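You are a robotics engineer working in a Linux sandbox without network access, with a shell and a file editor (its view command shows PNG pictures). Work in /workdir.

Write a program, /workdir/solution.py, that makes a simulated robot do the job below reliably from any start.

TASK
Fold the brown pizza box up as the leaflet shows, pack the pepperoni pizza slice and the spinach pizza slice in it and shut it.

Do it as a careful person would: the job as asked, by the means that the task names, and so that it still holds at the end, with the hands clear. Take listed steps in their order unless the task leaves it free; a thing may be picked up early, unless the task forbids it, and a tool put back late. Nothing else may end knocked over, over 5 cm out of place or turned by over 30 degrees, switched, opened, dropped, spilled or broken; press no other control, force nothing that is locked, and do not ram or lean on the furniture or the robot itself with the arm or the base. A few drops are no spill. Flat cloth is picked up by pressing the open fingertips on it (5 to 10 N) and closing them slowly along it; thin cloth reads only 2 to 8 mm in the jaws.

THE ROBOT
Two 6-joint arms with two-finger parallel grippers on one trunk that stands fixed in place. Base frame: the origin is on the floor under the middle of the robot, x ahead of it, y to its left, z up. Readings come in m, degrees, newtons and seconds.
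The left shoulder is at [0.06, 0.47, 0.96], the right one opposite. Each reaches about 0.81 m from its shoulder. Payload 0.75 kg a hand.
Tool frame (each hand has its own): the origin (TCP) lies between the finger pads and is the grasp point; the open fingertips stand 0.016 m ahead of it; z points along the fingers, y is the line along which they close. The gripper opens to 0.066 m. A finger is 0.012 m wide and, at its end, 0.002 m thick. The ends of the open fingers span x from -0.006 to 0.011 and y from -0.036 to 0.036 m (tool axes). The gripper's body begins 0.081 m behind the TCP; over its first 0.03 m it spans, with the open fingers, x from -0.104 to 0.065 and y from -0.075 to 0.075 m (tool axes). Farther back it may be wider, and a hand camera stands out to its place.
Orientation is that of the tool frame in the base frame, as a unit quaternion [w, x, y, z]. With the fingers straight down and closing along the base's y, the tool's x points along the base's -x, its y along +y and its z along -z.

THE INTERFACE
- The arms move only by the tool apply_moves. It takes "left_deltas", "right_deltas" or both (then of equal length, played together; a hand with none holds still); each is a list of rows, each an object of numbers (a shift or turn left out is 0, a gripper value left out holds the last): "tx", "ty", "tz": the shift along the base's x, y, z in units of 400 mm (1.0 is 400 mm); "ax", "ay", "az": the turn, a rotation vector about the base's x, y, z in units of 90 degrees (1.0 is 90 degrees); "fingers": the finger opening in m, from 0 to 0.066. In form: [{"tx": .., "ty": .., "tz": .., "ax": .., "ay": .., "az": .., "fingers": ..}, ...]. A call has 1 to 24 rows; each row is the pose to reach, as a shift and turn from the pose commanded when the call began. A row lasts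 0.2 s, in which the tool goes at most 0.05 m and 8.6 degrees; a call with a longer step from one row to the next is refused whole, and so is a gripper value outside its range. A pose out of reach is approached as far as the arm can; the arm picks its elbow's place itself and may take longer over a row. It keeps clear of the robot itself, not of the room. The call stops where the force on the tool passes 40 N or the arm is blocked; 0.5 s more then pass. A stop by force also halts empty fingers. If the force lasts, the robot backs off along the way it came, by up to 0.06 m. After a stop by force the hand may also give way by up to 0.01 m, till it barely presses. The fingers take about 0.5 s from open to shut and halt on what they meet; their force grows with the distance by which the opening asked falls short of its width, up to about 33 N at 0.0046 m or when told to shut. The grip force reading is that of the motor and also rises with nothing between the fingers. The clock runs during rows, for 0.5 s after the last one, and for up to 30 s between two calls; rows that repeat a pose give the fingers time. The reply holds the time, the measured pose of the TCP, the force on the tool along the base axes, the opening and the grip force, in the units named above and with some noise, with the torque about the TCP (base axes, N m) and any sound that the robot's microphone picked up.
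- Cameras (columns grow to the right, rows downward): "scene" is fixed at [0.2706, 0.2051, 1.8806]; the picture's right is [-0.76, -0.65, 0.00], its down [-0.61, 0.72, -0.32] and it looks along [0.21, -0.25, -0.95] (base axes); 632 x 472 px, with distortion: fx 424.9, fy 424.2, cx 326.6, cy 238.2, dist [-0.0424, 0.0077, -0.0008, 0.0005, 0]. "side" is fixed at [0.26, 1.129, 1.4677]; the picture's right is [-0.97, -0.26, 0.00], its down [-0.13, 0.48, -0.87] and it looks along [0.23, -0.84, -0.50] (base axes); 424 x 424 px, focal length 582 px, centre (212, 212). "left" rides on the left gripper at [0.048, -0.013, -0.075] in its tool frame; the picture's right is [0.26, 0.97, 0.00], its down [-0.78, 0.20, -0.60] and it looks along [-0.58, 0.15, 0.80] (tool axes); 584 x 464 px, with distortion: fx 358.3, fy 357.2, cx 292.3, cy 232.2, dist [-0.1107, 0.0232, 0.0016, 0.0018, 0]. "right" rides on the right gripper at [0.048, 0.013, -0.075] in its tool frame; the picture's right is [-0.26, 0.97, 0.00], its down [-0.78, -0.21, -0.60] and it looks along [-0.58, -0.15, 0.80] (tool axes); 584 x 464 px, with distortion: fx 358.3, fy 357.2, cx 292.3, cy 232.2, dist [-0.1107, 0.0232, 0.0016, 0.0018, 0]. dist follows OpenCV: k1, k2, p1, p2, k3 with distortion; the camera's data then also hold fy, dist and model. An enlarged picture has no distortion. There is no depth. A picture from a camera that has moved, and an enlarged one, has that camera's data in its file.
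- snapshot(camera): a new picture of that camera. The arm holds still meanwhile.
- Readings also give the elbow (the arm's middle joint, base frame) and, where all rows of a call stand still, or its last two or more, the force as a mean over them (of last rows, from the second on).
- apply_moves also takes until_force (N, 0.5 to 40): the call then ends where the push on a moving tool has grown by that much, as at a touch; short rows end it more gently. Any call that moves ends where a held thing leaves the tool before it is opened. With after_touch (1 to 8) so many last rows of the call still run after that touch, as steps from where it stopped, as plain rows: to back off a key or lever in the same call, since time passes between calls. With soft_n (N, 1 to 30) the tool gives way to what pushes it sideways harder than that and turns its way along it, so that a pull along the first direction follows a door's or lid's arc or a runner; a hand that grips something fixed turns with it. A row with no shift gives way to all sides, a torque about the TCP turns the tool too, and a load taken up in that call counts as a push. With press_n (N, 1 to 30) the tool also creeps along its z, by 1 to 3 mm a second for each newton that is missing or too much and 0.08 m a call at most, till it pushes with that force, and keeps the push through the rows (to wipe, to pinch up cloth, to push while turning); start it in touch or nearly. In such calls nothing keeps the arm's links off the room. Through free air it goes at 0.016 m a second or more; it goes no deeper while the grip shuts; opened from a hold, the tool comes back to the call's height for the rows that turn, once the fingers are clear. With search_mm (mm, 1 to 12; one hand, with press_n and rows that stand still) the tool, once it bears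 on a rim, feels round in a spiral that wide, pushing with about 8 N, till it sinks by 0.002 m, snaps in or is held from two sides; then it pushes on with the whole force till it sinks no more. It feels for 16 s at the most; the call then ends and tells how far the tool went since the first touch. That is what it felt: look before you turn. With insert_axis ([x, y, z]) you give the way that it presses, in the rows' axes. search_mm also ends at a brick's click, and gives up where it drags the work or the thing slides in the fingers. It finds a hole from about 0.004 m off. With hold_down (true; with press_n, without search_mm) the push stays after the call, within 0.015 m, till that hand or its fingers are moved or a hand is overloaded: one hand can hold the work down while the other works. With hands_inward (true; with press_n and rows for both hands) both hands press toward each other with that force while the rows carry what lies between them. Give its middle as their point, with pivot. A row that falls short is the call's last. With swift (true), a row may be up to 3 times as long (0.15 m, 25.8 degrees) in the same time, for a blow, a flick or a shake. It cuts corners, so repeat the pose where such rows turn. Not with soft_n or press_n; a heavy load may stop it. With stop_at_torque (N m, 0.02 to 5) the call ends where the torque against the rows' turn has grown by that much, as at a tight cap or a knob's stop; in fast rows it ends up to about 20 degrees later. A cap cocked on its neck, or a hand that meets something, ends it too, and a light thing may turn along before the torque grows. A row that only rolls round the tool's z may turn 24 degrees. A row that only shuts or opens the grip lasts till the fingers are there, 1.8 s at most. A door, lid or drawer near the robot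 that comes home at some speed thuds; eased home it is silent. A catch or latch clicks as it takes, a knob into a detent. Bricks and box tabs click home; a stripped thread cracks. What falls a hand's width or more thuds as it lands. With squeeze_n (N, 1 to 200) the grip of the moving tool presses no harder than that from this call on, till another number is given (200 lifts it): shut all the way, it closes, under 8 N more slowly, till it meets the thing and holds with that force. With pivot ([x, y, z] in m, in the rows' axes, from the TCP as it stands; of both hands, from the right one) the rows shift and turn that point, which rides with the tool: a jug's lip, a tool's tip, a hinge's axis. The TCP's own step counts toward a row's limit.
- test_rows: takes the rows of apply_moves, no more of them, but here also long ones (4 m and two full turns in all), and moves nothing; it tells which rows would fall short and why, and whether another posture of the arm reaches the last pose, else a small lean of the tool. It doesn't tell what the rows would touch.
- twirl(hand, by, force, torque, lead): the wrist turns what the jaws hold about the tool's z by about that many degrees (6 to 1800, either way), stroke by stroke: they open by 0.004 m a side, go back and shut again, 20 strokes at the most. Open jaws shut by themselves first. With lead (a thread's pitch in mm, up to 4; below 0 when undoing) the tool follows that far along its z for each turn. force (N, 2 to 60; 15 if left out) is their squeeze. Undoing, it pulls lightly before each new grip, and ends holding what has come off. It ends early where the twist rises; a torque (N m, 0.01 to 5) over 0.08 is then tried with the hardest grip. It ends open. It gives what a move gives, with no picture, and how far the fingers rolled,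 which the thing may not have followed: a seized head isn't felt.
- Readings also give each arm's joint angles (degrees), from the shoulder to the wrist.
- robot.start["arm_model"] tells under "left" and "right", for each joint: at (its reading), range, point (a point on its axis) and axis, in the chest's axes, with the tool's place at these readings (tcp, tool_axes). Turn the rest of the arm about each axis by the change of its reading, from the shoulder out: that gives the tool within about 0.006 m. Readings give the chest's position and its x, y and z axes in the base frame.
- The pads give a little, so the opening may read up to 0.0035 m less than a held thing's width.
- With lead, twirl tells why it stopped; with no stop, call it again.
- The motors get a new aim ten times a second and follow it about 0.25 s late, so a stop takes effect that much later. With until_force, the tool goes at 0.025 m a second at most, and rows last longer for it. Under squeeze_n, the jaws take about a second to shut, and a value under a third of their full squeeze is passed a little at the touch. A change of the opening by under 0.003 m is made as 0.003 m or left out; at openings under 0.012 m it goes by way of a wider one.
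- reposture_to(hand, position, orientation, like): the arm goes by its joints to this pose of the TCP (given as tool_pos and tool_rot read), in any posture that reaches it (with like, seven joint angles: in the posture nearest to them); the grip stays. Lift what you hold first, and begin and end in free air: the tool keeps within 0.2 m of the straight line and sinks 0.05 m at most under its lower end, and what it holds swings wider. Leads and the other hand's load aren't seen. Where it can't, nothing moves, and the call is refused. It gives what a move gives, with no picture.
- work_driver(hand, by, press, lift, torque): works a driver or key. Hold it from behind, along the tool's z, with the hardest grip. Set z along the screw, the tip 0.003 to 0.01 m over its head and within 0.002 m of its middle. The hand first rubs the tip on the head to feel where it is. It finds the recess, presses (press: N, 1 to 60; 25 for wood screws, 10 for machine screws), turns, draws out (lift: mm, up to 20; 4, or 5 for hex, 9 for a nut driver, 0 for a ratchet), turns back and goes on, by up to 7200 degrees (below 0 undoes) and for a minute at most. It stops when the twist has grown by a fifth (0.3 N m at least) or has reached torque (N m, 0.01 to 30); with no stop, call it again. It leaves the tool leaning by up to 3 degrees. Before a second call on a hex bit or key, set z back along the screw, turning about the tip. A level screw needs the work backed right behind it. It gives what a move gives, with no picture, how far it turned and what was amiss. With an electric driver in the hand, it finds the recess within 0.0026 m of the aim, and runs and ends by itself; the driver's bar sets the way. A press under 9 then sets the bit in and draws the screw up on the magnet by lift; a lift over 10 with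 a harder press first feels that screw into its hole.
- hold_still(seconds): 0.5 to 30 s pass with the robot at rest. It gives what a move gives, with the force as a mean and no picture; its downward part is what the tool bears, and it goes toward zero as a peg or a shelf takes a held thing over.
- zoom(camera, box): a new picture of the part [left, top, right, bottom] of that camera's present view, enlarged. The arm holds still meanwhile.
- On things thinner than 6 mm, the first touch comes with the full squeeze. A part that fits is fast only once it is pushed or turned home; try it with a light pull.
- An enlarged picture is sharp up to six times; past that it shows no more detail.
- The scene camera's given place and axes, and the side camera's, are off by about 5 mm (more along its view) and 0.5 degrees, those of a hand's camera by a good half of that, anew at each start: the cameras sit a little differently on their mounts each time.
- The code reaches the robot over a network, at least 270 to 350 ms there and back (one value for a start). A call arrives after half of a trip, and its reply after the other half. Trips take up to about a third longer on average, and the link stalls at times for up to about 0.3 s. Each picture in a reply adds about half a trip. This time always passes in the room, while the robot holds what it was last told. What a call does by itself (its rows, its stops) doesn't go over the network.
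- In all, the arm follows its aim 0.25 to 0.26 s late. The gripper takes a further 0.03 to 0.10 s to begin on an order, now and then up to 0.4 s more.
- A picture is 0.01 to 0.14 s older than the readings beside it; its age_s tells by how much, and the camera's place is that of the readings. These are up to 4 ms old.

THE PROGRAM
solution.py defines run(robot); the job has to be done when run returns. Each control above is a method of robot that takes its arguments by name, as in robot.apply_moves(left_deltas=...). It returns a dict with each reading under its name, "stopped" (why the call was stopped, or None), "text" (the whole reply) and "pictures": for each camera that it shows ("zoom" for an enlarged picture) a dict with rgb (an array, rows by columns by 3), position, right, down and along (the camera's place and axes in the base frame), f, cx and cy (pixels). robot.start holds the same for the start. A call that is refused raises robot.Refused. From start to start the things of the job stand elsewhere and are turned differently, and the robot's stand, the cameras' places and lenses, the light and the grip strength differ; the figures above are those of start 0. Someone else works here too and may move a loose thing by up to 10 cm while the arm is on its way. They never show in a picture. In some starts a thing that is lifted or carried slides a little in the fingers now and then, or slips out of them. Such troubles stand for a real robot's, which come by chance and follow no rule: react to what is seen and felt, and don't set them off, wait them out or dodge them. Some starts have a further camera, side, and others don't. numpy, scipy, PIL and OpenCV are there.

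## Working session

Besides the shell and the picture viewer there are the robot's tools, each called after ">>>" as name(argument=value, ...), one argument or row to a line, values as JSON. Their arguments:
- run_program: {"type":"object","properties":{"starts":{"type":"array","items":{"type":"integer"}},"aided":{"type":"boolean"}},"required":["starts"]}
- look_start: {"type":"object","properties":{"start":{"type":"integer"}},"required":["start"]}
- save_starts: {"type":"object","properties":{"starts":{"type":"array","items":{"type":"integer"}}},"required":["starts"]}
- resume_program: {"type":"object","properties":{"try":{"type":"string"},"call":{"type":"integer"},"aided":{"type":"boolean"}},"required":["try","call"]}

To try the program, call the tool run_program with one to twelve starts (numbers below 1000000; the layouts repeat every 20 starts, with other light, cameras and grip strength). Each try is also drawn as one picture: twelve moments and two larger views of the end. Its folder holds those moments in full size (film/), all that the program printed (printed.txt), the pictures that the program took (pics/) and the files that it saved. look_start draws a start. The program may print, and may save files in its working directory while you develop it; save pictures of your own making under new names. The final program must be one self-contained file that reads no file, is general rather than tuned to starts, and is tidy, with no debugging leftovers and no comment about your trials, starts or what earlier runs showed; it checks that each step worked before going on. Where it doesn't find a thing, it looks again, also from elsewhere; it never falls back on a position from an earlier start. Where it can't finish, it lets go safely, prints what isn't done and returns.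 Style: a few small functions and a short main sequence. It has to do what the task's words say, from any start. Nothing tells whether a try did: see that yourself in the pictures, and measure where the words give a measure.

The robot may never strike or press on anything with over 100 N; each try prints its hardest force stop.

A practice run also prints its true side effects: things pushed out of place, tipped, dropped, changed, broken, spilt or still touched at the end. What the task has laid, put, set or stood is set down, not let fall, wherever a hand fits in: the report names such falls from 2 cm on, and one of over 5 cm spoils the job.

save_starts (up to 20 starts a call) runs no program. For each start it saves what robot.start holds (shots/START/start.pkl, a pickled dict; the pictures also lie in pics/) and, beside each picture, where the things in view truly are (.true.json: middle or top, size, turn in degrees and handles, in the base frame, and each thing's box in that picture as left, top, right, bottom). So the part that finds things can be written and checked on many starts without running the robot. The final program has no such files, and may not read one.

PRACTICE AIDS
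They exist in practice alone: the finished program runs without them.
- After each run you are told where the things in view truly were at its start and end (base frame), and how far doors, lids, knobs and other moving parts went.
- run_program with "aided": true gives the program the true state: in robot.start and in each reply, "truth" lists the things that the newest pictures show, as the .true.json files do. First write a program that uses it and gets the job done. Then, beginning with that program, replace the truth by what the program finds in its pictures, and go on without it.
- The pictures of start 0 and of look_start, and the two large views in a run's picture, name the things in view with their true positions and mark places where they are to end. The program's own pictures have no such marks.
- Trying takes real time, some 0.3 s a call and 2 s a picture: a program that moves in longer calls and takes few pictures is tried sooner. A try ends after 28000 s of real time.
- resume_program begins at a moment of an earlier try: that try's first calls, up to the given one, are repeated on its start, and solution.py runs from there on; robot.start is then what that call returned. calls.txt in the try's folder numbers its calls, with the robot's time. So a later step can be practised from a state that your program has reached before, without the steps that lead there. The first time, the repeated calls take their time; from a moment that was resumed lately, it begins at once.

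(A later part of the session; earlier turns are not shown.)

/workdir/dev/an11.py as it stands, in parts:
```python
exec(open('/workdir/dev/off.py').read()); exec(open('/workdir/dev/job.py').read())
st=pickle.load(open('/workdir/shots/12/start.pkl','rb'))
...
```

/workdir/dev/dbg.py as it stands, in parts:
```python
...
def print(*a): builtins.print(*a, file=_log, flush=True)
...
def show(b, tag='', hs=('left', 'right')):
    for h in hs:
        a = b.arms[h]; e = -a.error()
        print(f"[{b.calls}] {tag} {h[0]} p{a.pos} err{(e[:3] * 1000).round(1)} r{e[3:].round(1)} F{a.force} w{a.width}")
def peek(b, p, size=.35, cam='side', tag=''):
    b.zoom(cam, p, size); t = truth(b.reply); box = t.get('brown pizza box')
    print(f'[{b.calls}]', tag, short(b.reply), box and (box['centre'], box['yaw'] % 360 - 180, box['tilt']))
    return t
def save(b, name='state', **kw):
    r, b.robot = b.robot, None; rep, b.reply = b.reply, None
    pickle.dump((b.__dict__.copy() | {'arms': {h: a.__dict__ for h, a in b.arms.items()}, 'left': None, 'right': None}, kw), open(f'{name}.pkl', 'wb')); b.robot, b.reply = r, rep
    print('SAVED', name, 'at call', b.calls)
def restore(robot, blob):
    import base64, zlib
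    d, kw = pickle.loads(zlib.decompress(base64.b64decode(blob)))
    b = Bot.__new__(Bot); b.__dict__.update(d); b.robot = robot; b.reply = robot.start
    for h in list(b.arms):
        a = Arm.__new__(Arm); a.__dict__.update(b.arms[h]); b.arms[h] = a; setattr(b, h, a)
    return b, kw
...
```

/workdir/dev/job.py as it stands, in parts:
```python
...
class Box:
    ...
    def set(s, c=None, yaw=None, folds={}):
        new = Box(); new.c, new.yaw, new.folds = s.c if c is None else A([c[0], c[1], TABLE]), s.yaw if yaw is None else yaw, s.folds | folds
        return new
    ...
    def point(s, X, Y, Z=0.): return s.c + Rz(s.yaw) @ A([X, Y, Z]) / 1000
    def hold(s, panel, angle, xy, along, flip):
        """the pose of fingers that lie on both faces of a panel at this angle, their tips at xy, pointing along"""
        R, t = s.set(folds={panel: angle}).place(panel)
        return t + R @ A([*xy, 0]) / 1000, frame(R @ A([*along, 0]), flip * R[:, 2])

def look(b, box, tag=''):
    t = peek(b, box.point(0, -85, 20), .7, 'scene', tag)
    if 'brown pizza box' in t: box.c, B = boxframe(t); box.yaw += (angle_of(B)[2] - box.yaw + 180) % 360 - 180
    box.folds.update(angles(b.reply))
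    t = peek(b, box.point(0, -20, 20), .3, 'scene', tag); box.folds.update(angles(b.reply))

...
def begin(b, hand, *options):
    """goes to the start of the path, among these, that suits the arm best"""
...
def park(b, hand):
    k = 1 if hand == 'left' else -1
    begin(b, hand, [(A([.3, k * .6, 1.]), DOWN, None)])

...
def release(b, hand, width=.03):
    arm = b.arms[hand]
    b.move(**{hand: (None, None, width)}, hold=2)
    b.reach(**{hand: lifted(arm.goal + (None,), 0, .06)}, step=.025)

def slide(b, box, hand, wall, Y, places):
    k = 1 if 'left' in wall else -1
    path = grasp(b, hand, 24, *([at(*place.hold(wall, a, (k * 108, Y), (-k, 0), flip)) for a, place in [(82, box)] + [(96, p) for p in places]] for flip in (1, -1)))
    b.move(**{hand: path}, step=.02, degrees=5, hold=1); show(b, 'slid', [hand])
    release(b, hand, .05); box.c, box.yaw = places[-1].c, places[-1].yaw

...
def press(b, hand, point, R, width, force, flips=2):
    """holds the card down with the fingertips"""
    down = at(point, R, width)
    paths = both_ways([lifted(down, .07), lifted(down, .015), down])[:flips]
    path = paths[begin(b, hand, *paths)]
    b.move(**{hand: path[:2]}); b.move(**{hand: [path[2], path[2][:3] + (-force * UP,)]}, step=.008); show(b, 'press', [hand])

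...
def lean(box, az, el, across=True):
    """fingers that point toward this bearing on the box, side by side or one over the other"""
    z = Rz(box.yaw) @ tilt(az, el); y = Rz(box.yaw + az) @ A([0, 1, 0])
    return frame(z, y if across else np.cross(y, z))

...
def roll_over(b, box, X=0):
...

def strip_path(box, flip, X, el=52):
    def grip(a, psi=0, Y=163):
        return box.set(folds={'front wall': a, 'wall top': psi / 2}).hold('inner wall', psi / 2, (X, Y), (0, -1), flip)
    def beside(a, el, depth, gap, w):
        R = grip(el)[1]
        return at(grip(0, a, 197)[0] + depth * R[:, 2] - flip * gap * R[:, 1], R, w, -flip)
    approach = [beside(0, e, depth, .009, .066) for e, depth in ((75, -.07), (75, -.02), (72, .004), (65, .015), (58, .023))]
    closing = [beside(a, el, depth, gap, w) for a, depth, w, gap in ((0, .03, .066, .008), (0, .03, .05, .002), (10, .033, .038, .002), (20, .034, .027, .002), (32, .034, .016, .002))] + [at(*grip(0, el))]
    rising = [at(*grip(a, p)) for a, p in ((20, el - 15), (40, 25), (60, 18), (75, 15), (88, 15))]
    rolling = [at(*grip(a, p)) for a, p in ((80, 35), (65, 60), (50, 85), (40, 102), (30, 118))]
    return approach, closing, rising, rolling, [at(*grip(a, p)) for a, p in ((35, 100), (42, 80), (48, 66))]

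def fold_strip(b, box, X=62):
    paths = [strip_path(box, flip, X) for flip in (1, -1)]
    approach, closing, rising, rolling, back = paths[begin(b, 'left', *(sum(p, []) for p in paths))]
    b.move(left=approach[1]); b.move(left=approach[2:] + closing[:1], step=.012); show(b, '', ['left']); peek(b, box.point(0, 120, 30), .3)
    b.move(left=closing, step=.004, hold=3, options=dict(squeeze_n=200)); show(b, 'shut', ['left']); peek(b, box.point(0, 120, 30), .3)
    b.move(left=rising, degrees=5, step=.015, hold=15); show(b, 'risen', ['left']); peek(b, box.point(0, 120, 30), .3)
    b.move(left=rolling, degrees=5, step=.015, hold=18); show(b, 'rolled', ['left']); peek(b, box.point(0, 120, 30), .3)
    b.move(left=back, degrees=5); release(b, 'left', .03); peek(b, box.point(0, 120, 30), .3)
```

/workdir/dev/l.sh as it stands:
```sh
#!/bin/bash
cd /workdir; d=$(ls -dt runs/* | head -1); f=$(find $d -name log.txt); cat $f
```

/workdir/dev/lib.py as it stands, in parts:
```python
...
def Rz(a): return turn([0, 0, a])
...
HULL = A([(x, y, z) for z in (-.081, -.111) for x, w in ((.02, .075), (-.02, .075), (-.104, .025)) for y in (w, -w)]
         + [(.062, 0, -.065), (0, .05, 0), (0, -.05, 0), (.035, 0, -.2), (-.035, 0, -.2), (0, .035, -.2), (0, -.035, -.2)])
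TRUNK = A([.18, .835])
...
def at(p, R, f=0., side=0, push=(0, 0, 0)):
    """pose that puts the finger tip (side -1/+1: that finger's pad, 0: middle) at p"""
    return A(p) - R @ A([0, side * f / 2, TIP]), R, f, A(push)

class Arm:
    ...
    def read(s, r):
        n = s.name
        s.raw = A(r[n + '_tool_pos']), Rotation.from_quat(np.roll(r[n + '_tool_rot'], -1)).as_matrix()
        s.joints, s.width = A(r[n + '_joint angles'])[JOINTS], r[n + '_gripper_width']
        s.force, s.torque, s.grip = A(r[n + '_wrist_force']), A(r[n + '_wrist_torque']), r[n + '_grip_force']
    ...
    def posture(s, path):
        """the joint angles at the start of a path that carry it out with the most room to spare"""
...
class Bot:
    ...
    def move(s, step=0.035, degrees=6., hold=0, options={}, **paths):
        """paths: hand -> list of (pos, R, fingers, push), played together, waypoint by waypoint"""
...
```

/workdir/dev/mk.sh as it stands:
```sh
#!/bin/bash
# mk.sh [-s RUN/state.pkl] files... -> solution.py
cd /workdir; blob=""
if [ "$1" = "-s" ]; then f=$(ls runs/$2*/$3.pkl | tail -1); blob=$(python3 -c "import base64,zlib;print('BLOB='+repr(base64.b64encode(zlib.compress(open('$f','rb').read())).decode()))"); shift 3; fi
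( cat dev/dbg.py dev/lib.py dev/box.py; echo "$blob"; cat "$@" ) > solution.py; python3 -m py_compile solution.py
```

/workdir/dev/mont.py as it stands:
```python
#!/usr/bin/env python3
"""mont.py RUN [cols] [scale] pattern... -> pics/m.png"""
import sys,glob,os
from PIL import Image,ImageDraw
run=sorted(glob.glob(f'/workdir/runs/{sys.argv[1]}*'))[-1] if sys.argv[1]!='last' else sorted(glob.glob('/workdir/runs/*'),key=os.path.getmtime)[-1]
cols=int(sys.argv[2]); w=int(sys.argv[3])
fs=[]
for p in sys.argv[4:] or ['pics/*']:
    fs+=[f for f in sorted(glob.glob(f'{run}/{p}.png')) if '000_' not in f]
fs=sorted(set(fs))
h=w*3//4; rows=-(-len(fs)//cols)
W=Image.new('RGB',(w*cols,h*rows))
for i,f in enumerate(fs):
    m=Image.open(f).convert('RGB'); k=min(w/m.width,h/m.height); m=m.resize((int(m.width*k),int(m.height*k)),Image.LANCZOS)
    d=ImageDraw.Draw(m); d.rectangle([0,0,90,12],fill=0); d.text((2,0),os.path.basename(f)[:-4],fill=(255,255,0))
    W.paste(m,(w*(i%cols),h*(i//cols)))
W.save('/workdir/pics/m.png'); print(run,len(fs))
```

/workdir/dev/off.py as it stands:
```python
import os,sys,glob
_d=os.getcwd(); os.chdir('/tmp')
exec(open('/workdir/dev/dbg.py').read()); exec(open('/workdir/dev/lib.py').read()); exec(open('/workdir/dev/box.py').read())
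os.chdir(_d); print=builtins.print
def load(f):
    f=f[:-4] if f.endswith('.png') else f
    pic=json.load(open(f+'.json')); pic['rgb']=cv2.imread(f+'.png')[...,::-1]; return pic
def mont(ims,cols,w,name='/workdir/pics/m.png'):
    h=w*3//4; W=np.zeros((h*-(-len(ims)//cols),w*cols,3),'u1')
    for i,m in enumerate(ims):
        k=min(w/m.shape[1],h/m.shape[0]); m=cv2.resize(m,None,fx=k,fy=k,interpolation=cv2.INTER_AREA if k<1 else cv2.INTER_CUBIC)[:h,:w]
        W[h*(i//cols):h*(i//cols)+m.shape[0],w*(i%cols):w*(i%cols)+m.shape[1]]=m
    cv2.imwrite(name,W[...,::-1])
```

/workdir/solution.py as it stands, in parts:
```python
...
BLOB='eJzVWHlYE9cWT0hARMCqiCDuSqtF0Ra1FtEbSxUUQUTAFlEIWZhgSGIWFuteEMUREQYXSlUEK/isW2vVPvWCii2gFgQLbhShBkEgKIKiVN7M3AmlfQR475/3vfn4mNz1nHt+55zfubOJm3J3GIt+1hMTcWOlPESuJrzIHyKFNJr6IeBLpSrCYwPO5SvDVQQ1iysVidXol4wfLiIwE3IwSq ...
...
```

>>> resume_program(
  try="032_start12",
  call=126,
  aided=true,
)

```text
start 12: the program crashed; ended at 334 s after 37 calls; force stops 1, the hardest at 40 N; side effects: pizza box is still touched; picture: runs/033_start12/film.png
truly, at the start (base frame, m): brown pizza box middle [0.466, 0.235, 0.741], turned -179.0 degrees; pepperoni pizza slice middle [0.537, -0.281, 0.763], turned -80.0 degrees; brown pizza box inside top [0.466, 0.233, 0.743], turned -179.0 degrees; spinach pizza slice middle [0.672, -0.264, 0.763], turned -87.0 degrees; brown pizza box right back ear middle [0.354, 0.111, 0.741], turned to 0.0 degrees (shut 90.0, open 0.0); brown pizza box right side middle [0.35, 0.232, 0.741], turned to 0.0 degrees (shut 90.0, open 0.0); brown pizza box back wall middle [0.469, 0.114, 0.741], turned to -0.0 degrees (shut 90.0, open 0.0); brown pizza box right lid wing middle [0.366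, -0.008, 0.741], turned to 0.0 degrees (shut 90.0, open 0.0); brown pizza box lid middle [0.472, -0.002, 0.741], turned to 0.0 degrees (shut 90.0, open 0.0); brown pizza box right front ear middle [0.347, 0.354, 0.741], turned to -0.0 degrees (shut 90.0, open 0.0); brown pizza box left back ear middle [0.584, 0.117, 0.741], turned to 0.0 degrees (shut 90.0, open 0.0); brown pizza box front wall middle [0.463, 0.355, 0.741], turned to -0.0 degrees (shut 90.0, open 0.0); brown pizza box left side middle [0.582, 0.237, 0.741], turned to 0.0 degrees (shut 90.0, open 0.0); brown pizza box wall top middle [0.462, 0.383, 0.741], turned to -0.0 degrees (shut 90.0, open 0.0); brown pizza box left lid wing middle [0.578, -0.002, 0.741], turned to 0.0 degrees (shut 90.0, open 0.0); brown pizza box lid flap middle [0.475, -0.113, 0.741], turned to 0.0 degrees (shut 90.0, open 0.0)
truly, at the end (base frame, m): brown pizza box middle [0.422, 0.226, 0.741], turned -11.0 degrees; pepperoni pizza slice middle [0.537, -0.281, 0.763], turned -80.0 degrees; brown pizza box inside top [0.422, 0.228, 0.743], turned -11.0 degrees; spinach pizza slice middle [0.672, -0.264, 0.763], turned -87.0 degrees; brown pizza box back wall middle [0.445, 0.345, 0.742], turned to 0.2 degrees (shut 90.0, open 0.0); brown pizza box left back ear middle [0.371, 0.333, 0.771], turned to 85.7 degrees (shut 90.0, open 0.0); brown pizza box right back ear middle [0.512, 0.308, 0.772], turned to 79.6 degrees (shut 90.0, open 0.0); brown pizza box left side middle [0.327, 0.245, 0.765], turned to 77.0 degrees (shut 90.0, open 0.0); brown pizza box right side middle [0.518, 0.207, 0.765], turned to 73.5 degrees (shut 90.0, open 0.0); brown pizza box left front ear middle [0.337, 0.153, 0.771], turned to 99.7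 degrees (shut 90.0, open 0.0); brown pizza box right front ear middle [0.472, 0.116, 0.773], turned to 80.8 degrees (shut 90.0, open 0.0); brown pizza box lid middle [0.468, 0.458, 0.742], turned to -0.2 degrees (shut 90.0, open 0.0); brown pizza box front wall middle [0.398, 0.109, 0.748], turned to 16.7 degrees (shut 90.0, open 0.0); brown pizza box wall top middle [0.393, 0.083, 0.757], turned to 7.3 degrees (shut 90.0, open 0.0); brown pizza box left lid wing middle [0.364, 0.482, 0.742], turned to 1.3 degrees (shut 90.0, open 0.0); brown pizza box right lid wing middle [0.572, 0.441, 0.742], turned to 0.7 degrees (shut 90.0, open 0.0)
truly, parts that move: brown pizza box right back ear turns from 90 (shut) to 0 (open) degrees: 0 at the start, -1.1 to 139.7 on the way, 79.6 at the end; brown pizza box right side turns from 90 (shut) to 0 (open) degrees: 0 at the start, 0 to 82 on the way, 73.5 at the end; brown pizza box back wall turns from 90 (shut) to 0 (open) degrees: -0 at the start, -0.5 to 6.3 on the way, 0.2 at the end; brown pizza box right lid wing turns from 90 (shut) to 0 (open) degrees: 0 at the start, 0 to 0.8 on the way, 0.7 at the end; brown pizza box lid turns from 90 (shut) to 0 (open) degrees: 0 at the start, -0.4 to 4.3 on the way, -0.2 at the end; brown pizza box right front ear turns from 90 (shut) to 0 (open) degrees: -0 at the start, -1.1 to 143.5 on the way, 80.8 at the end; brown pizza box left back ear turns from 90 (shut) to 0 (open) degrees: 0 at the start, -12.4 to 153.1 on the way, 85.7 at the end; brown pizza box front wall turns from 90 (shut) to 0 (open) degrees: -0 at the start, -2.3 to 37.3 on the way, 16.7 at the end
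Traceback (most recent call last):
  File "solution.py", line 503, in run
    roll_over(b,box); park(b,'right'); park(b,'left'); look(b,box); save(b,'s8',box=box.__dict__)
    ~~~~~~~~~^^^^^^^
  File "solution.py", line 465, in roll_over
    rising, rolling = paths[begin(b, 'right', *(p + q for p, q in paths))]
                            ~~~~~^^^^^^^^^^^^^^^^^^^^^^^^^^^^^^^^^^^^^^^^
  File "solution.py", line 332, in begin
    if joints is None: raise Failed('out of reach')
                       ^^^^^^^^^^^^^^^^^^^^^^^^^^^^
<run_path>.Failed: out of reach
```

```bash
cd /workdir && dev/l.sh | cut -c1-170 | sed 's/ rlw=[0-9.]*//; s/ llw=[0-9.]*//'; python3 dev/mont.py last 6 280 'pics/*zoom' 'pics/*left'
```

```text
[131] down l p[0.2886 0.2359 0.7739] err[-0.1 -0.4  0.2] r[-0.2 -0.   0.1] F[ 0.4 -0.7  3.7] w0.0561
[132] shut l p[0.2884 0.2373 0.7729] err[-0.3  1.  -0.8] r[ 0.4  0.1 -0.1] F[-2.3  2.4  1.3] w0.0082
[133] slid l p[0.3379 0.3073 0.7742] err[-0.8 -2.   0.4] r[ 0.  -0.1 -0.6] F[-7.3  2.5  4.4] w0.0023
[136]  lbe=87.6 lfe=85.8 ls=82.5 rbe=80.4 rfe=81.8 rs=73.5 ([0.418, 0.268, 0.741], 166.0, 0)
[137]  lbe=87.6 lfe=85.8 ls=82.5 rbe=80.4 rfe=81.8 rs=73.5 ([0.418, 0.268, 0.741], 166.0, 0)
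[141]  l p[0.317  0.1214 0.7449] err[-0.   2.1 -1. ] r[ 0.2 -0.   0.2] F[-5.4 11.   4.2] w0.0659
[142]  lbe=87.6 lfe=85.8 ls=82.5 rbe=80.4 rfe=81.8 rs=73.5 ([0.418, 0.268, 0.741], 166.0, 0)
[143] shut l p[0.3162 0.1203 0.7641] err[-1.1  0.1 -2.1] r[ 0.4  0.3 -0.2] F[  5.1 -15.1  -5.4] w0.0019
[144]  fw=7.3 iw=27.4 lbe=87.2 lfe=85.4 ls=82.2 rbe=80.0 rfe=81.5 rs=73.5 wt=16.2 ([0.42, 0.254, 0.742], 164.0, 0)
[146] risen l p[0.3359 0.1944 0.8233] err[0.1 0.1 0.1] r[ 0.1 -0.  -0.4] F[ 7.8 -5.7 -3.5] w0.0019
[147]  bw=6.3 fw=13.1 iw=59.0 lbe=87.2 lfe=85.4 ls=82.2 l=4.3 rbe=80.0 rfe=81.5 rs=73.5 wt=18.6 ([0.435, 0.313, 0.768], 166.0, 11)
[149] rolled l p[0.3318 0.1717 0.7881] err[1.7 0.2 1.1] r[-0.   0.4  0.6] F[-5.1  3.2  7.8] w0.0019
[150]  fw=37.3 iw=92.4 lbe=87.2 lfe=170.7 ls=83.4 rbe=80.0 rfe=81.5 rs=73.5 wt=17.0 ([0.417, 0.282, 0.743], 169.0, 1)
[154]  fw=17.7 iw=52.9 lbe=87.1 lfe=100.5 ls=76.9 rbe=79.9 rfe=81.5 rs=73.5 wt=7.8 ([0.42, 0.29, 0.741], 167.0, 0)
[155]  fw=17.7 iw=52.9 lbe=87.1 lfe=100.5 ls=76.9 rbe=79.9 rfe=81.5 rs=73.5 wt=7.8 ([0.42, 0.29, 0.741], 167.0, 0)
[156]  fw=17.7 iw=52.9 lbe=87.1 lfe=100.5 ls=76.9 rbe=79.9 rfe=81.5 rs=73.5 wt=7.8 ([0.42, 0.29, 0.741], 167.0, 0)
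SAVED s6 at call 156
[160] press l p[0.4336 0.3483 0.7597] err[ 0.1 -0.1  1.5] r[-0.2 -0.1  0. ] F[-0.4  1.5 24.2] w0.0449
TEXT 161 ['stopped in row 9 (left hand): the force on the tool passed its limit at 40 N (the readings are from after the stop); the commanded pose is now the measured one
STOP 161 stopped in row 9 (left hand): the force on the tool passed its limit at 40 N (the readings are from after the stop); the commanded pose is now the measured one
[161] shoved l p[0.4329 0.2829 0.7599] err[-0. -0. -0.] r[-0. -0. -0.] F[-0.6 -1.8  3.3] w0.0449
[162]  fw=16.7 lbe=85.7 lfe=99.7 ls=77.0 rbe=79.6 rfe=80.8 rs=73.5 wt=7.3 ([0.422, 0.226, 0.741], 169.0, 0)
[163]  fw=16.7 lbe=85.7 lfe=99.7 ls=77.0 rbe=79.6 rfe=80.8 rs=73.5 wt=7.3 ([0.422, 0.226, 0.741], 169.0, 0)
SAVED s7 at call 163
posture right 0 -inf
/workdir/runs/033_start12 13
```

View /workdir/pics/m.png

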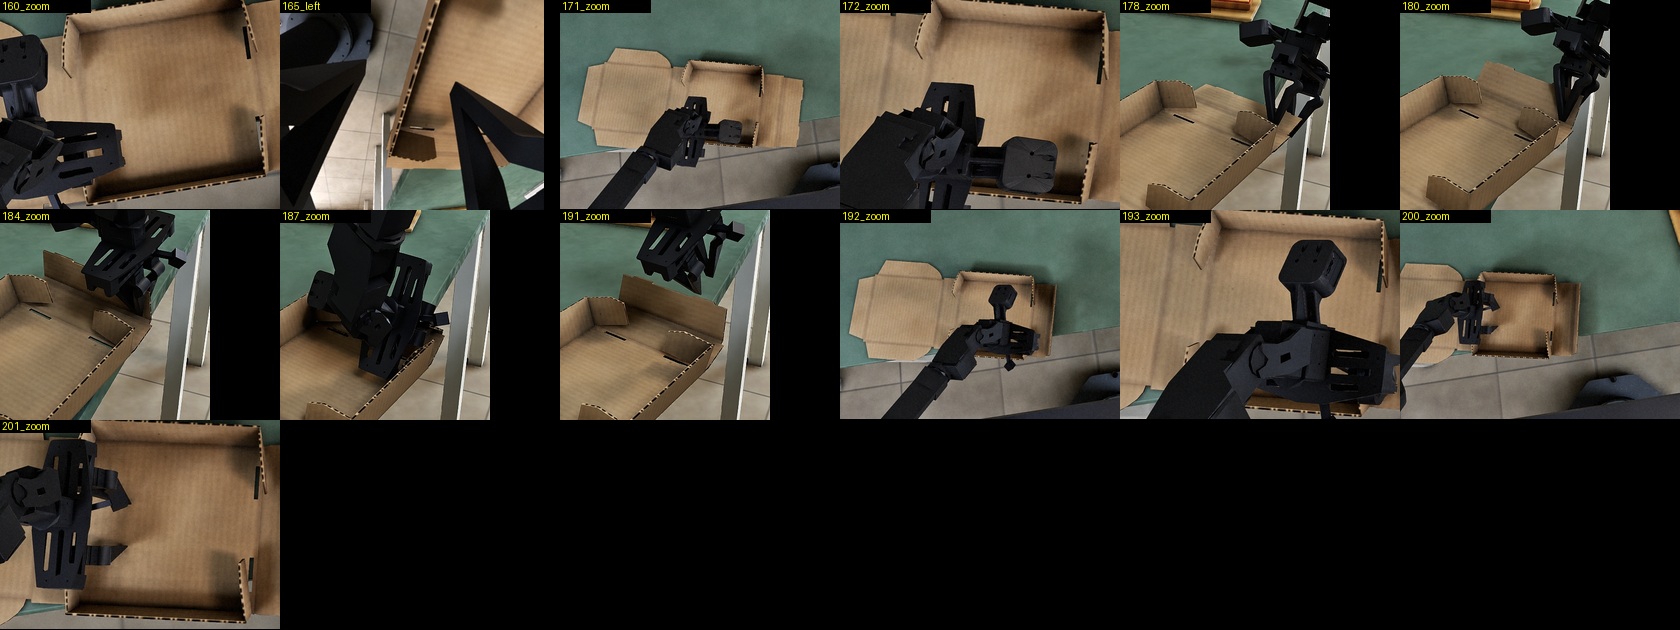

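```bash
cd /workdir
python3 - <<'EOF'
s=open('dev/job.py').read()
old=s[s.index("def strip_path("):]
new='''def strip_path(box, flip, X, el=52):
    def grip(a, psi=0, Y=165):
        return box.set(folds={'front wall': a, 'wall top': psi / 5}).hold('inner wall', psi * .8, (X, Y), (0, -1), flip)
    def beside(a, el, depth, gap, w):
        R = grip(el)[1]
        return at(grip(0, a, 197)[0] + depth * R[:, 2] - flip * gap * R[:, 1], R, w, -flip)
    approach = [beside(0, e, depth, .009, .066) for e, depth in ((75, -.07), (75, -.02), (72, .004), (65, .015), (58, .023))]
    closing = [beside(a, el, depth, gap, w) for a, depth, w, gap in ((0, .03, .066, .008), (0, .03, .05, .002), (10, .032, .038, .002), (20, .032, .027, .002), (32, .032, .016, .002))] + [at(*grip(10, el - 10))]
    rising = [at(*grip(a, p)) for a, p in ((25, 32), (40, 25), (60, 20), (75, 20), (89, 20))]
    rolling = [at(*grip(a, p)) for a, p in ((70, 40), (50, 60), (30, 80), (15, 102))]
    return approach, closing, rising, rolling, [at(*grip(a, p)) for a, p in ((30, 75), (45, 55))]

def fold_strip(b, box, X=55):
    paths = [strip_path(box, flip, X) for flip in (1, -1)]
    approach, closing, rising, rolling, back = paths[begin(b, 'right', *(sum(p, []) for p in paths))]
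    b.move(right=approach[1]); b.move(right=approach[2:] + closing[:1], step=.012); show(b, '', ['right'])
    b.move(right=closing, step=.004, hold=3, options=dict(squeeze_n=200)); show(b, 'shut', ['right']); peek(b, box.point(0, 120, 30), .3)
    b.move(right=rising, degrees=5, step=.015, hold=15); show(b, 'risen', ['right']); peek(b, box.point(0, 120, 30), .3)
    b.move(right=rolling, degrees=5, step=.015, hold=18); show(b, 'rolled', ['right']); peek(b, box.point(0, 120, 30), .3)
    b.move(right=back, degrees=5); release(b, 'right', .03); peek(b, box.point(0, 120, 30), .3)
'''
s=s.replace(old,new)
open('dev/job.py','w').write(s)
EOF
cat > dev/e20.py <<'EOF'
def run(robot):
    b,k=restore(robot,BLOB); box=Box(); box.__dict__=k['box']
    slide(b,box,'left','left side',-20,[box.set((.40,.15),-187),box.set((.405,.075),-195)]); park(b,'left'); look(b,box)
    press(b,'left',box.point(0,-55,3),lean(box,90,72)@Rz(180),.045,9,1); save(b,'s6',box=box.__dict__)
    fold_strip(b,box); save(b,'s7',box=box.__dict__)
    roll_over(b,box); park(b,'right'); park(b,'left'); look(b,box); save(b,'s8',box=box.__dict__)
EOF
dev/mk.sh -s 032 s5 dev/flat.py dev/job.py dev/e20.py && python3 dev/mock.py q 2>&1 | tail -22
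```

```text
posture right 0 -inf
Traceback (most recent call last):
  File "/workdir/dev/mock.py", line 37, in <module>
    G['run'](R); builtins.print('mock ok')
    ~~~~~~~~^^^
  File "<string>", line 501, in run
  File "<string>", line 491, in fold_strip
  File "<string>", line 332, in begin
sol.Failed: out of reach
```

```bash
cd /workdir && cat > dev/an11.py <<'EOF'
exec(open('/workdir/dev/off.py').read()); exec(open('/workdir/dev/job.py').read())
st=pickle.load(open('/workdir/shots/12/start.pkl','rb'))
L=Arm('right',st['arm_model']['right'],st)
for x,yaw in ((.385,-180),(.405,-190),(.42,-195)):
  for y in (.02,.05,.075):
    box=Box().set((x,y),yaw)
    out=[]
    for flip in (1,-1):
        P=strip_path(box,flip,55)
        out.append([round(L.posture(sum(P[:n],[]))[0],1) for n in (2,3,4)]+[int(1000*min(((p[0]+HULL@p[1].T)[:,::2]-TRUNK).max(1).min() for p in sum(P,[])))])
    print(x,yaw,y,out)
EOF
python3 dev/an11.py | sed 's/np.float64//g'
```

```text
0.385 -180 0.02 [[(0.8), (0.7), (0.7), 88], [(0.7), -inf, -inf, 45]]
0.385 -180 0.05 [[(0.8), (0.7), (0.7), 88], [(0.7), -inf, -inf, 45]]
0.385 -180 0.075 [[(0.8), (0.7), (0.7), 88], [(0.6), -inf, -inf, 45]]
0.405 -190 0.02 [[(0.5), (0.4), (0.4), 72], [(0.4), -inf, -inf, 22]]
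0.405 -190 0.05 [[(0.5), (0.5), (0.5), 72], [(0.4), -inf, -inf, 22]]
0.405 -190 0.075 [[(0.5), -inf, -inf, 72], [(0.3), -inf, -inf, 22]]
0.42 -195 0.02 [[(0.4), (0.4), (0.4), 71], [(0.3), -inf, -inf, 18]]
0.42 -195 0.05 [[(0.4), (0.4), (0.4), 71], [(0.2), -inf, -inf, 18]]
0.42 -195 0.075 [[(0.4), -inf, -inf, 71], [(0.1), -inf, -inf, 18]]
```

```bash
cd /workdir && sed -i 's/box.set((.405,.075),-195)/box.set((.40,.05),-188)/; s/box.set((.40,.15),-187)/box.set((.39,.15),-184)/' dev/e20.py && sed -i 's/(60, 20), (75, 20), (89, 20)/(60, 18), (75, 15), (89, 12)/' dev/job.py && dev/mk.sh -s 032 s5 dev/flat.py dev/job.py dev/e20.py && python3 dev/mock.py q 2>&1 | tail -22
```

```text
posture right 0 0.53
NEAR HAND right [ 0.3328 -0.033   0.8254] 40
NEAR HAND right [ 0.331  -0.0456  0.8212] 31
NEAR HAND right [ 0.3869 -0.0433  0.775 ] 22
mock ok
```

>>> resume_program(
  try="032_start12",
  call=126,
  aided=true,
)

```text
start 12: the program ran to its end; ended at 365 s after 61 calls; force stops 0; side effects: pizza box front is still touched; pizza box inner is still touched; picture: runs/034_start12/film.png
truly, at the start (base frame, m): brown pizza box middle [0.466, 0.235, 0.741], turned -179.0 degrees; pepperoni pizza slice middle [0.537, -0.281, 0.763], turned -80.0 degrees; brown pizza box inside top [0.466, 0.233, 0.743], turned -179.0 degrees; spinach pizza slice middle [0.672, -0.264, 0.763], turned -87.0 degrees; brown pizza box right back ear middle [0.354, 0.111, 0.741], turned to 0.0 degrees (shut 90.0, open 0.0); brown pizza box right side middle [0.35, 0.232, 0.741], turned to 0.0 degrees (shut 90.0, open 0.0); brown pizza box back wall middle [0.469, 0.114, 0.741], turned to -0.0 degrees (shut 90.0, open 0.0); brown pizza box right lid wing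 middle [0.366, -0.008, 0.741], turned to 0.0 degrees (shut 90.0, open 0.0); brown pizza box lid middle [0.472, -0.002, 0.741], turned to 0.0 degrees (shut 90.0, open 0.0); brown pizza box right front ear middle [0.347, 0.354, 0.741], turned to -0.0 degrees (shut 90.0, open 0.0); brown pizza box left back ear middle [0.584, 0.117, 0.741], turned to 0.0 degrees (shut 90.0, open 0.0); brown pizza box front wall middle [0.463, 0.355, 0.741], turned to -0.0 degrees (shut 90.0, open 0.0); brown pizza box left side middle [0.582, 0.237, 0.741], turned to 0.0 degrees (shut 90.0, open 0.0); brown pizza box wall top middle [0.462, 0.383, 0.741], turned to -0.0 degrees (shut 90.0, open 0.0); brown pizza box left lid wing middle [0.578, -0.002, 0.741], turned to 0.0 degrees (shut 90.0, open 0.0); brown pizza box lid flap middle [0.475, -0.113, 0.741], turned to 0.0 degrees (shut 90.0, open 0.0)
truly, at the end (base frame, m): brown pizza box middle [0.297, -0.52, 0.947], turned 0.0 degrees; pepperoni pizza slice middle [0.537, -0.281, 0.763], turned -80.0 degrees; brown pizza box inside top [0.297, -0.519, 0.948], turned 0.0 degrees; spinach pizza slice middle [0.672, -0.264, 0.763], turned -87.0 degrees; brown pizza box inner wall middle [0.301, -0.594, 1.004], turned to 112.8 degrees (shut 90.0, open 0.0); brown pizza box front wall middle [0.3, -0.616, 0.985], turned to 82.5 degrees (shut 90.0, open 0.0); brown pizza box wall top middle [0.302, -0.615, 1.012], turned to 7.3 degrees (shut 90.0, open 0.0); brown pizza box left front ear middle [0.237, -0.61, 0.99], turned to 88.7 degrees (shut 90.0, open 0.0); brown pizza box right front ear middle [0.364, -0.609, 0.982], turned to 88.7 degrees (shut 90.0, open 0.0); brown pizza box left side middle [0.206, -0.518, 0.977], turned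 to 86.2 degrees (shut 90.0, open 0.0); brown pizza box right side middle [0.391, -0.516, 0.965], turned to 86.2 degrees (shut 90.0, open 0.0); brown pizza box right back ear middle [0.363, -0.419, 0.954], turned to 80.1 degrees (shut 90.0, open 0.0); brown pizza box back wall middle [0.295, -0.401, 0.928], turned to -3.9 degrees (shut 90.0, open 0.0); brown pizza box left back ear middle [0.217, -0.402, 0.96], turned to 29.6 degrees (shut 90.0, open 0.0); brown pizza box lid middle [0.292, -0.289, 0.9], turned to -2.8 degrees (shut 90.0, open 0.0); brown pizza box left lid wing middle [0.186, -0.287, 0.906], turned to 0.8 degrees (shut 90.0, open 0.0)
truly, parts that move: brown pizza box right back ear turns from 90 (shut) to 0 (open) degrees: 0 at the start, 0 to 80.4 on the way, 80.1 at the end; brown pizza box right side turns from 90 (shut) to 0 (open) degrees: 0 at the start, 0 to 86.2 on the way, 86.2 at the end; brown pizza box back wall turns from 90 (shut) to 0 (open) degrees: -0 at the start, -3.9 to 2.4 on the way, -3.9 at the end; brown pizza box right lid wing turns from 90 (shut) to 0 (open) degrees: 0 at the start, 0 to 0.7 on the way, 0.7 at the end; brown pizza box lid turns from 90 (shut) to 0 (open) degrees: 0 at the start, -2.8 to 0 on the way, -2.8 at the end; brown pizza box right front ear turns from 90 (shut) to 0 (open) degrees: -0 at the start, -0 to 103.7 on the way, 88.7 at the end; brown pizza box left back ear turns from 90 (shut) to 0 (open) degrees: 0 at the start, 0 to 87.6 on the way, 29.6 at the end; brown pizza box front wall turns from 90 (shut) to 0 (open) degrees: -0 at the start, -0.7 to 93.2 on the way, 82.5 at the end
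```

```bash
cd /workdir && dev/l.sh | cut -c1-170 | sed 's/ rlw=[0-9.]*//; s/ llw=[0-9.]*//'; python3 dev/mont.py last 6 280 'pics/*zoom' 'pics/*left'
```

```text
[131] down l p[0.2877 0.2371 0.7733] err[-1.   0.8 -0.4] r[ 0.3  0.3 -0.1] F[-1.   1.   3.7] w0.0561
[132] shut l p[0.2893 0.2363 0.7735] err[ 0.6  0.  -0.2] r[ 0.1 -0.2 -0.1] F[ 0.5 -1.   0.7] w0.0082
[133] slid l p[0.3167 0.0828 0.7737] err[ 1.1  0.8 -0.1] r[ 0.2 -0.2  0.6] F[-6.8 10.   3.5] w0.0023
[138]  ([0.4, 0.054, 0.742], 174.0, 0)
[139]  ([0.4, 0.054, 0.742], 174.0, 0)
[142] press l p[0.4061 0.1137 0.7583] err[-0.2  0.1  0.1] r[-0.1  0.  -0.1] F[ 2.2 -0.5 17. ] w0.0454
SAVED s6 at call 142
posture right 0 0.59
[145]  r p[ 0.3275 -0.1076  0.7462] err[-0.2  0.5  0.3] r[0.  0.1 0.3] F[0.8 1.3 4.1] w0.0659
[146] shut r p[ 0.3275 -0.1058  0.7744] err[-0.2  2.1 -0.9] r[-0.1  0.2 -0.3] F[ 0.3  0.1 -8.4] w0.0019
[147]  fw=18.8 iw=17.1 lbe=87.5 lfe=85.7 ls=82.5 rbe=80.3 rfe=81.8 rs=73.5 wt=14.0 ([0.399, 0.052, 0.741], 174.0, 0)
[149] risen r p[ 0.3294 -0.0332  0.8201] err[-6.3 -1.9 -5.3] r[-0.9  0.7  0.2] F[ -9.7 -15.   -1.8] w0.0019
[150]  bw=2.4 fw=90.9 iw=4.7 lbe=87.5 lfe=93.0 ls=82.0 rbe=80.3 rfe=91.4 rs=73.5 wt=3.9 ([0.402, 0.053, 0.745], 175.0, 2)
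[152] rolled r p[ 0.3256 -0.0739  0.7885] err[-5.6  0.7  4.2] r[-0.7  0.5  0.3] F[-10.  -14.9  10.5] w0.0019
[153]  fw=36.9 iw=63.9 lbe=87.5 lfe=85.9 ls=82.0 rbe=80.3 rfe=82.1 rs=73.5 wt=16.1 ([0.402, 0.053, 0.741], 175.0, 0)
[157]  fw=50.1 iw=35.4 lbe=87.5 lfe=85.9 ls=82.0 rbe=80.3 rfe=82.1 rs=73.5 wt=5.2 ([0.402, 0.053, 0.741], 175.0, 0)
SAVED s7 at call 157
[161] 0 r p[ 0.3886 -0.0726  0.8164] err[ 1.7 -1.6  1.3] r[-0.2 -0.3 -0.1] F[-5.8 -7.6  3. ] w0.0598
[162]  fw=83.8 iw=40.5 lbe=87.5 lfe=88.4 ls=81.7 rbe=80.3 rfe=87.5 rs=73.5 wt=7.0 ([0.402, 0.053, 0.741], 175.0, 0)
[164] 2 r p[ 0.3977 -0.0403  0.8058] err[ 7.3 -3.   8.3] r[ 0.4 -0.8  0.3] F[-10.6 -16.   12.9] w0.0508
[165]  fw=93.2 iw=62.8 lbe=87.5 lfe=112.5 ls=81.1 rbe=80.3 rfe=102.4 rs=76.5 wt=15.5 ([0.402, 0.053, 0.741], 175.0, 0)
[167] 4 r p[ 0.3989 -0.0314  0.8033] err[ 8.   1.4 19.7] r[ 1.4 -0.7  0.2] F[-12.9 -19.8  23. ] w0.0414
[168]  fw=93.0 iw=71.5 lbe=87.5 lfe=112.5 ls=81.0 rbe=80.3 rfe=103.6 rs=78.3 wt=16.2 ([0.403, 0.054, 0.741], 175.0, 0)
[170] 6 r p[ 0.3973 -0.0289  0.8036] err[ 6.6  5.3 26.3] r[ 2.1 -1.4  0.1] F[-15.4 -20.7  26.6] w0.0374
[171]  fw=92.3 iw=88.6 lbe=87.5 lfe=104.0 ls=81.0 rbe=80.3 rfe=101.2 rs=79.6 wt=5.9 ([0.403, 0.054, 0.741], 175.0, 0)
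[173] 8 r p[ 0.3963 -0.0285  0.8037] err[ 6.2 11.2 28.7] r[ 3.3 -1.6 -0.1] F[ -9.  -11.8  23.8] w0.0323
[174]  fw=91.7 iw=97.7 lbe=87.5 lfe=101.0 ls=81.9 rbe=80.3 rfe=99.4 rs=81.4 wt=3.1 ([0.403, 0.055, 0.741], 175.0, 0)
[176] pinched l p[0.408  0.1152 0.7579] err[ 1.7  1.6 -0.3] r[-0.1  0.2  1.4] F[ 1.3  1.3 16.2] w0.0451
[176] pinched r p[ 0.3962 -0.0331  0.8026] err[ 6.1  6.6 27.6] r[ 2.  -1.5 -0.3] F[-0.6 -1.  32.6] w0.0237
[177]  fw=91.1 iw=108.0 lbe=87.5 lfe=98.2 ls=84.1 rbe=80.3 rfe=96.5 rs=83.3 wt=1.5 ([0.403, 0.055, 0.741], 175.0, 0)
[186]  bw=-3.9 fw=82.5 iw=112.8 lbe=29.6 lfe=88.7 ls=86.2 l=-2.8 rbe=80.1 rfe=88.7 rs=86.2 wt=7.3 ([0.297, -0.52, 0.947], -180.0, 9)
[187]  bw=-3.9 fw=82.5 iw=112.8 lbe=29.6 lfe=88.7 ls=86.2 l=-2.8 rbe=80.1 rfe=88.7 rs=86.2 wt=7.3 ([0.297, -0.52, 0.947], -180.0, 9)
SAVED s8 at call 187
/workdir/runs/034_start12 22
```

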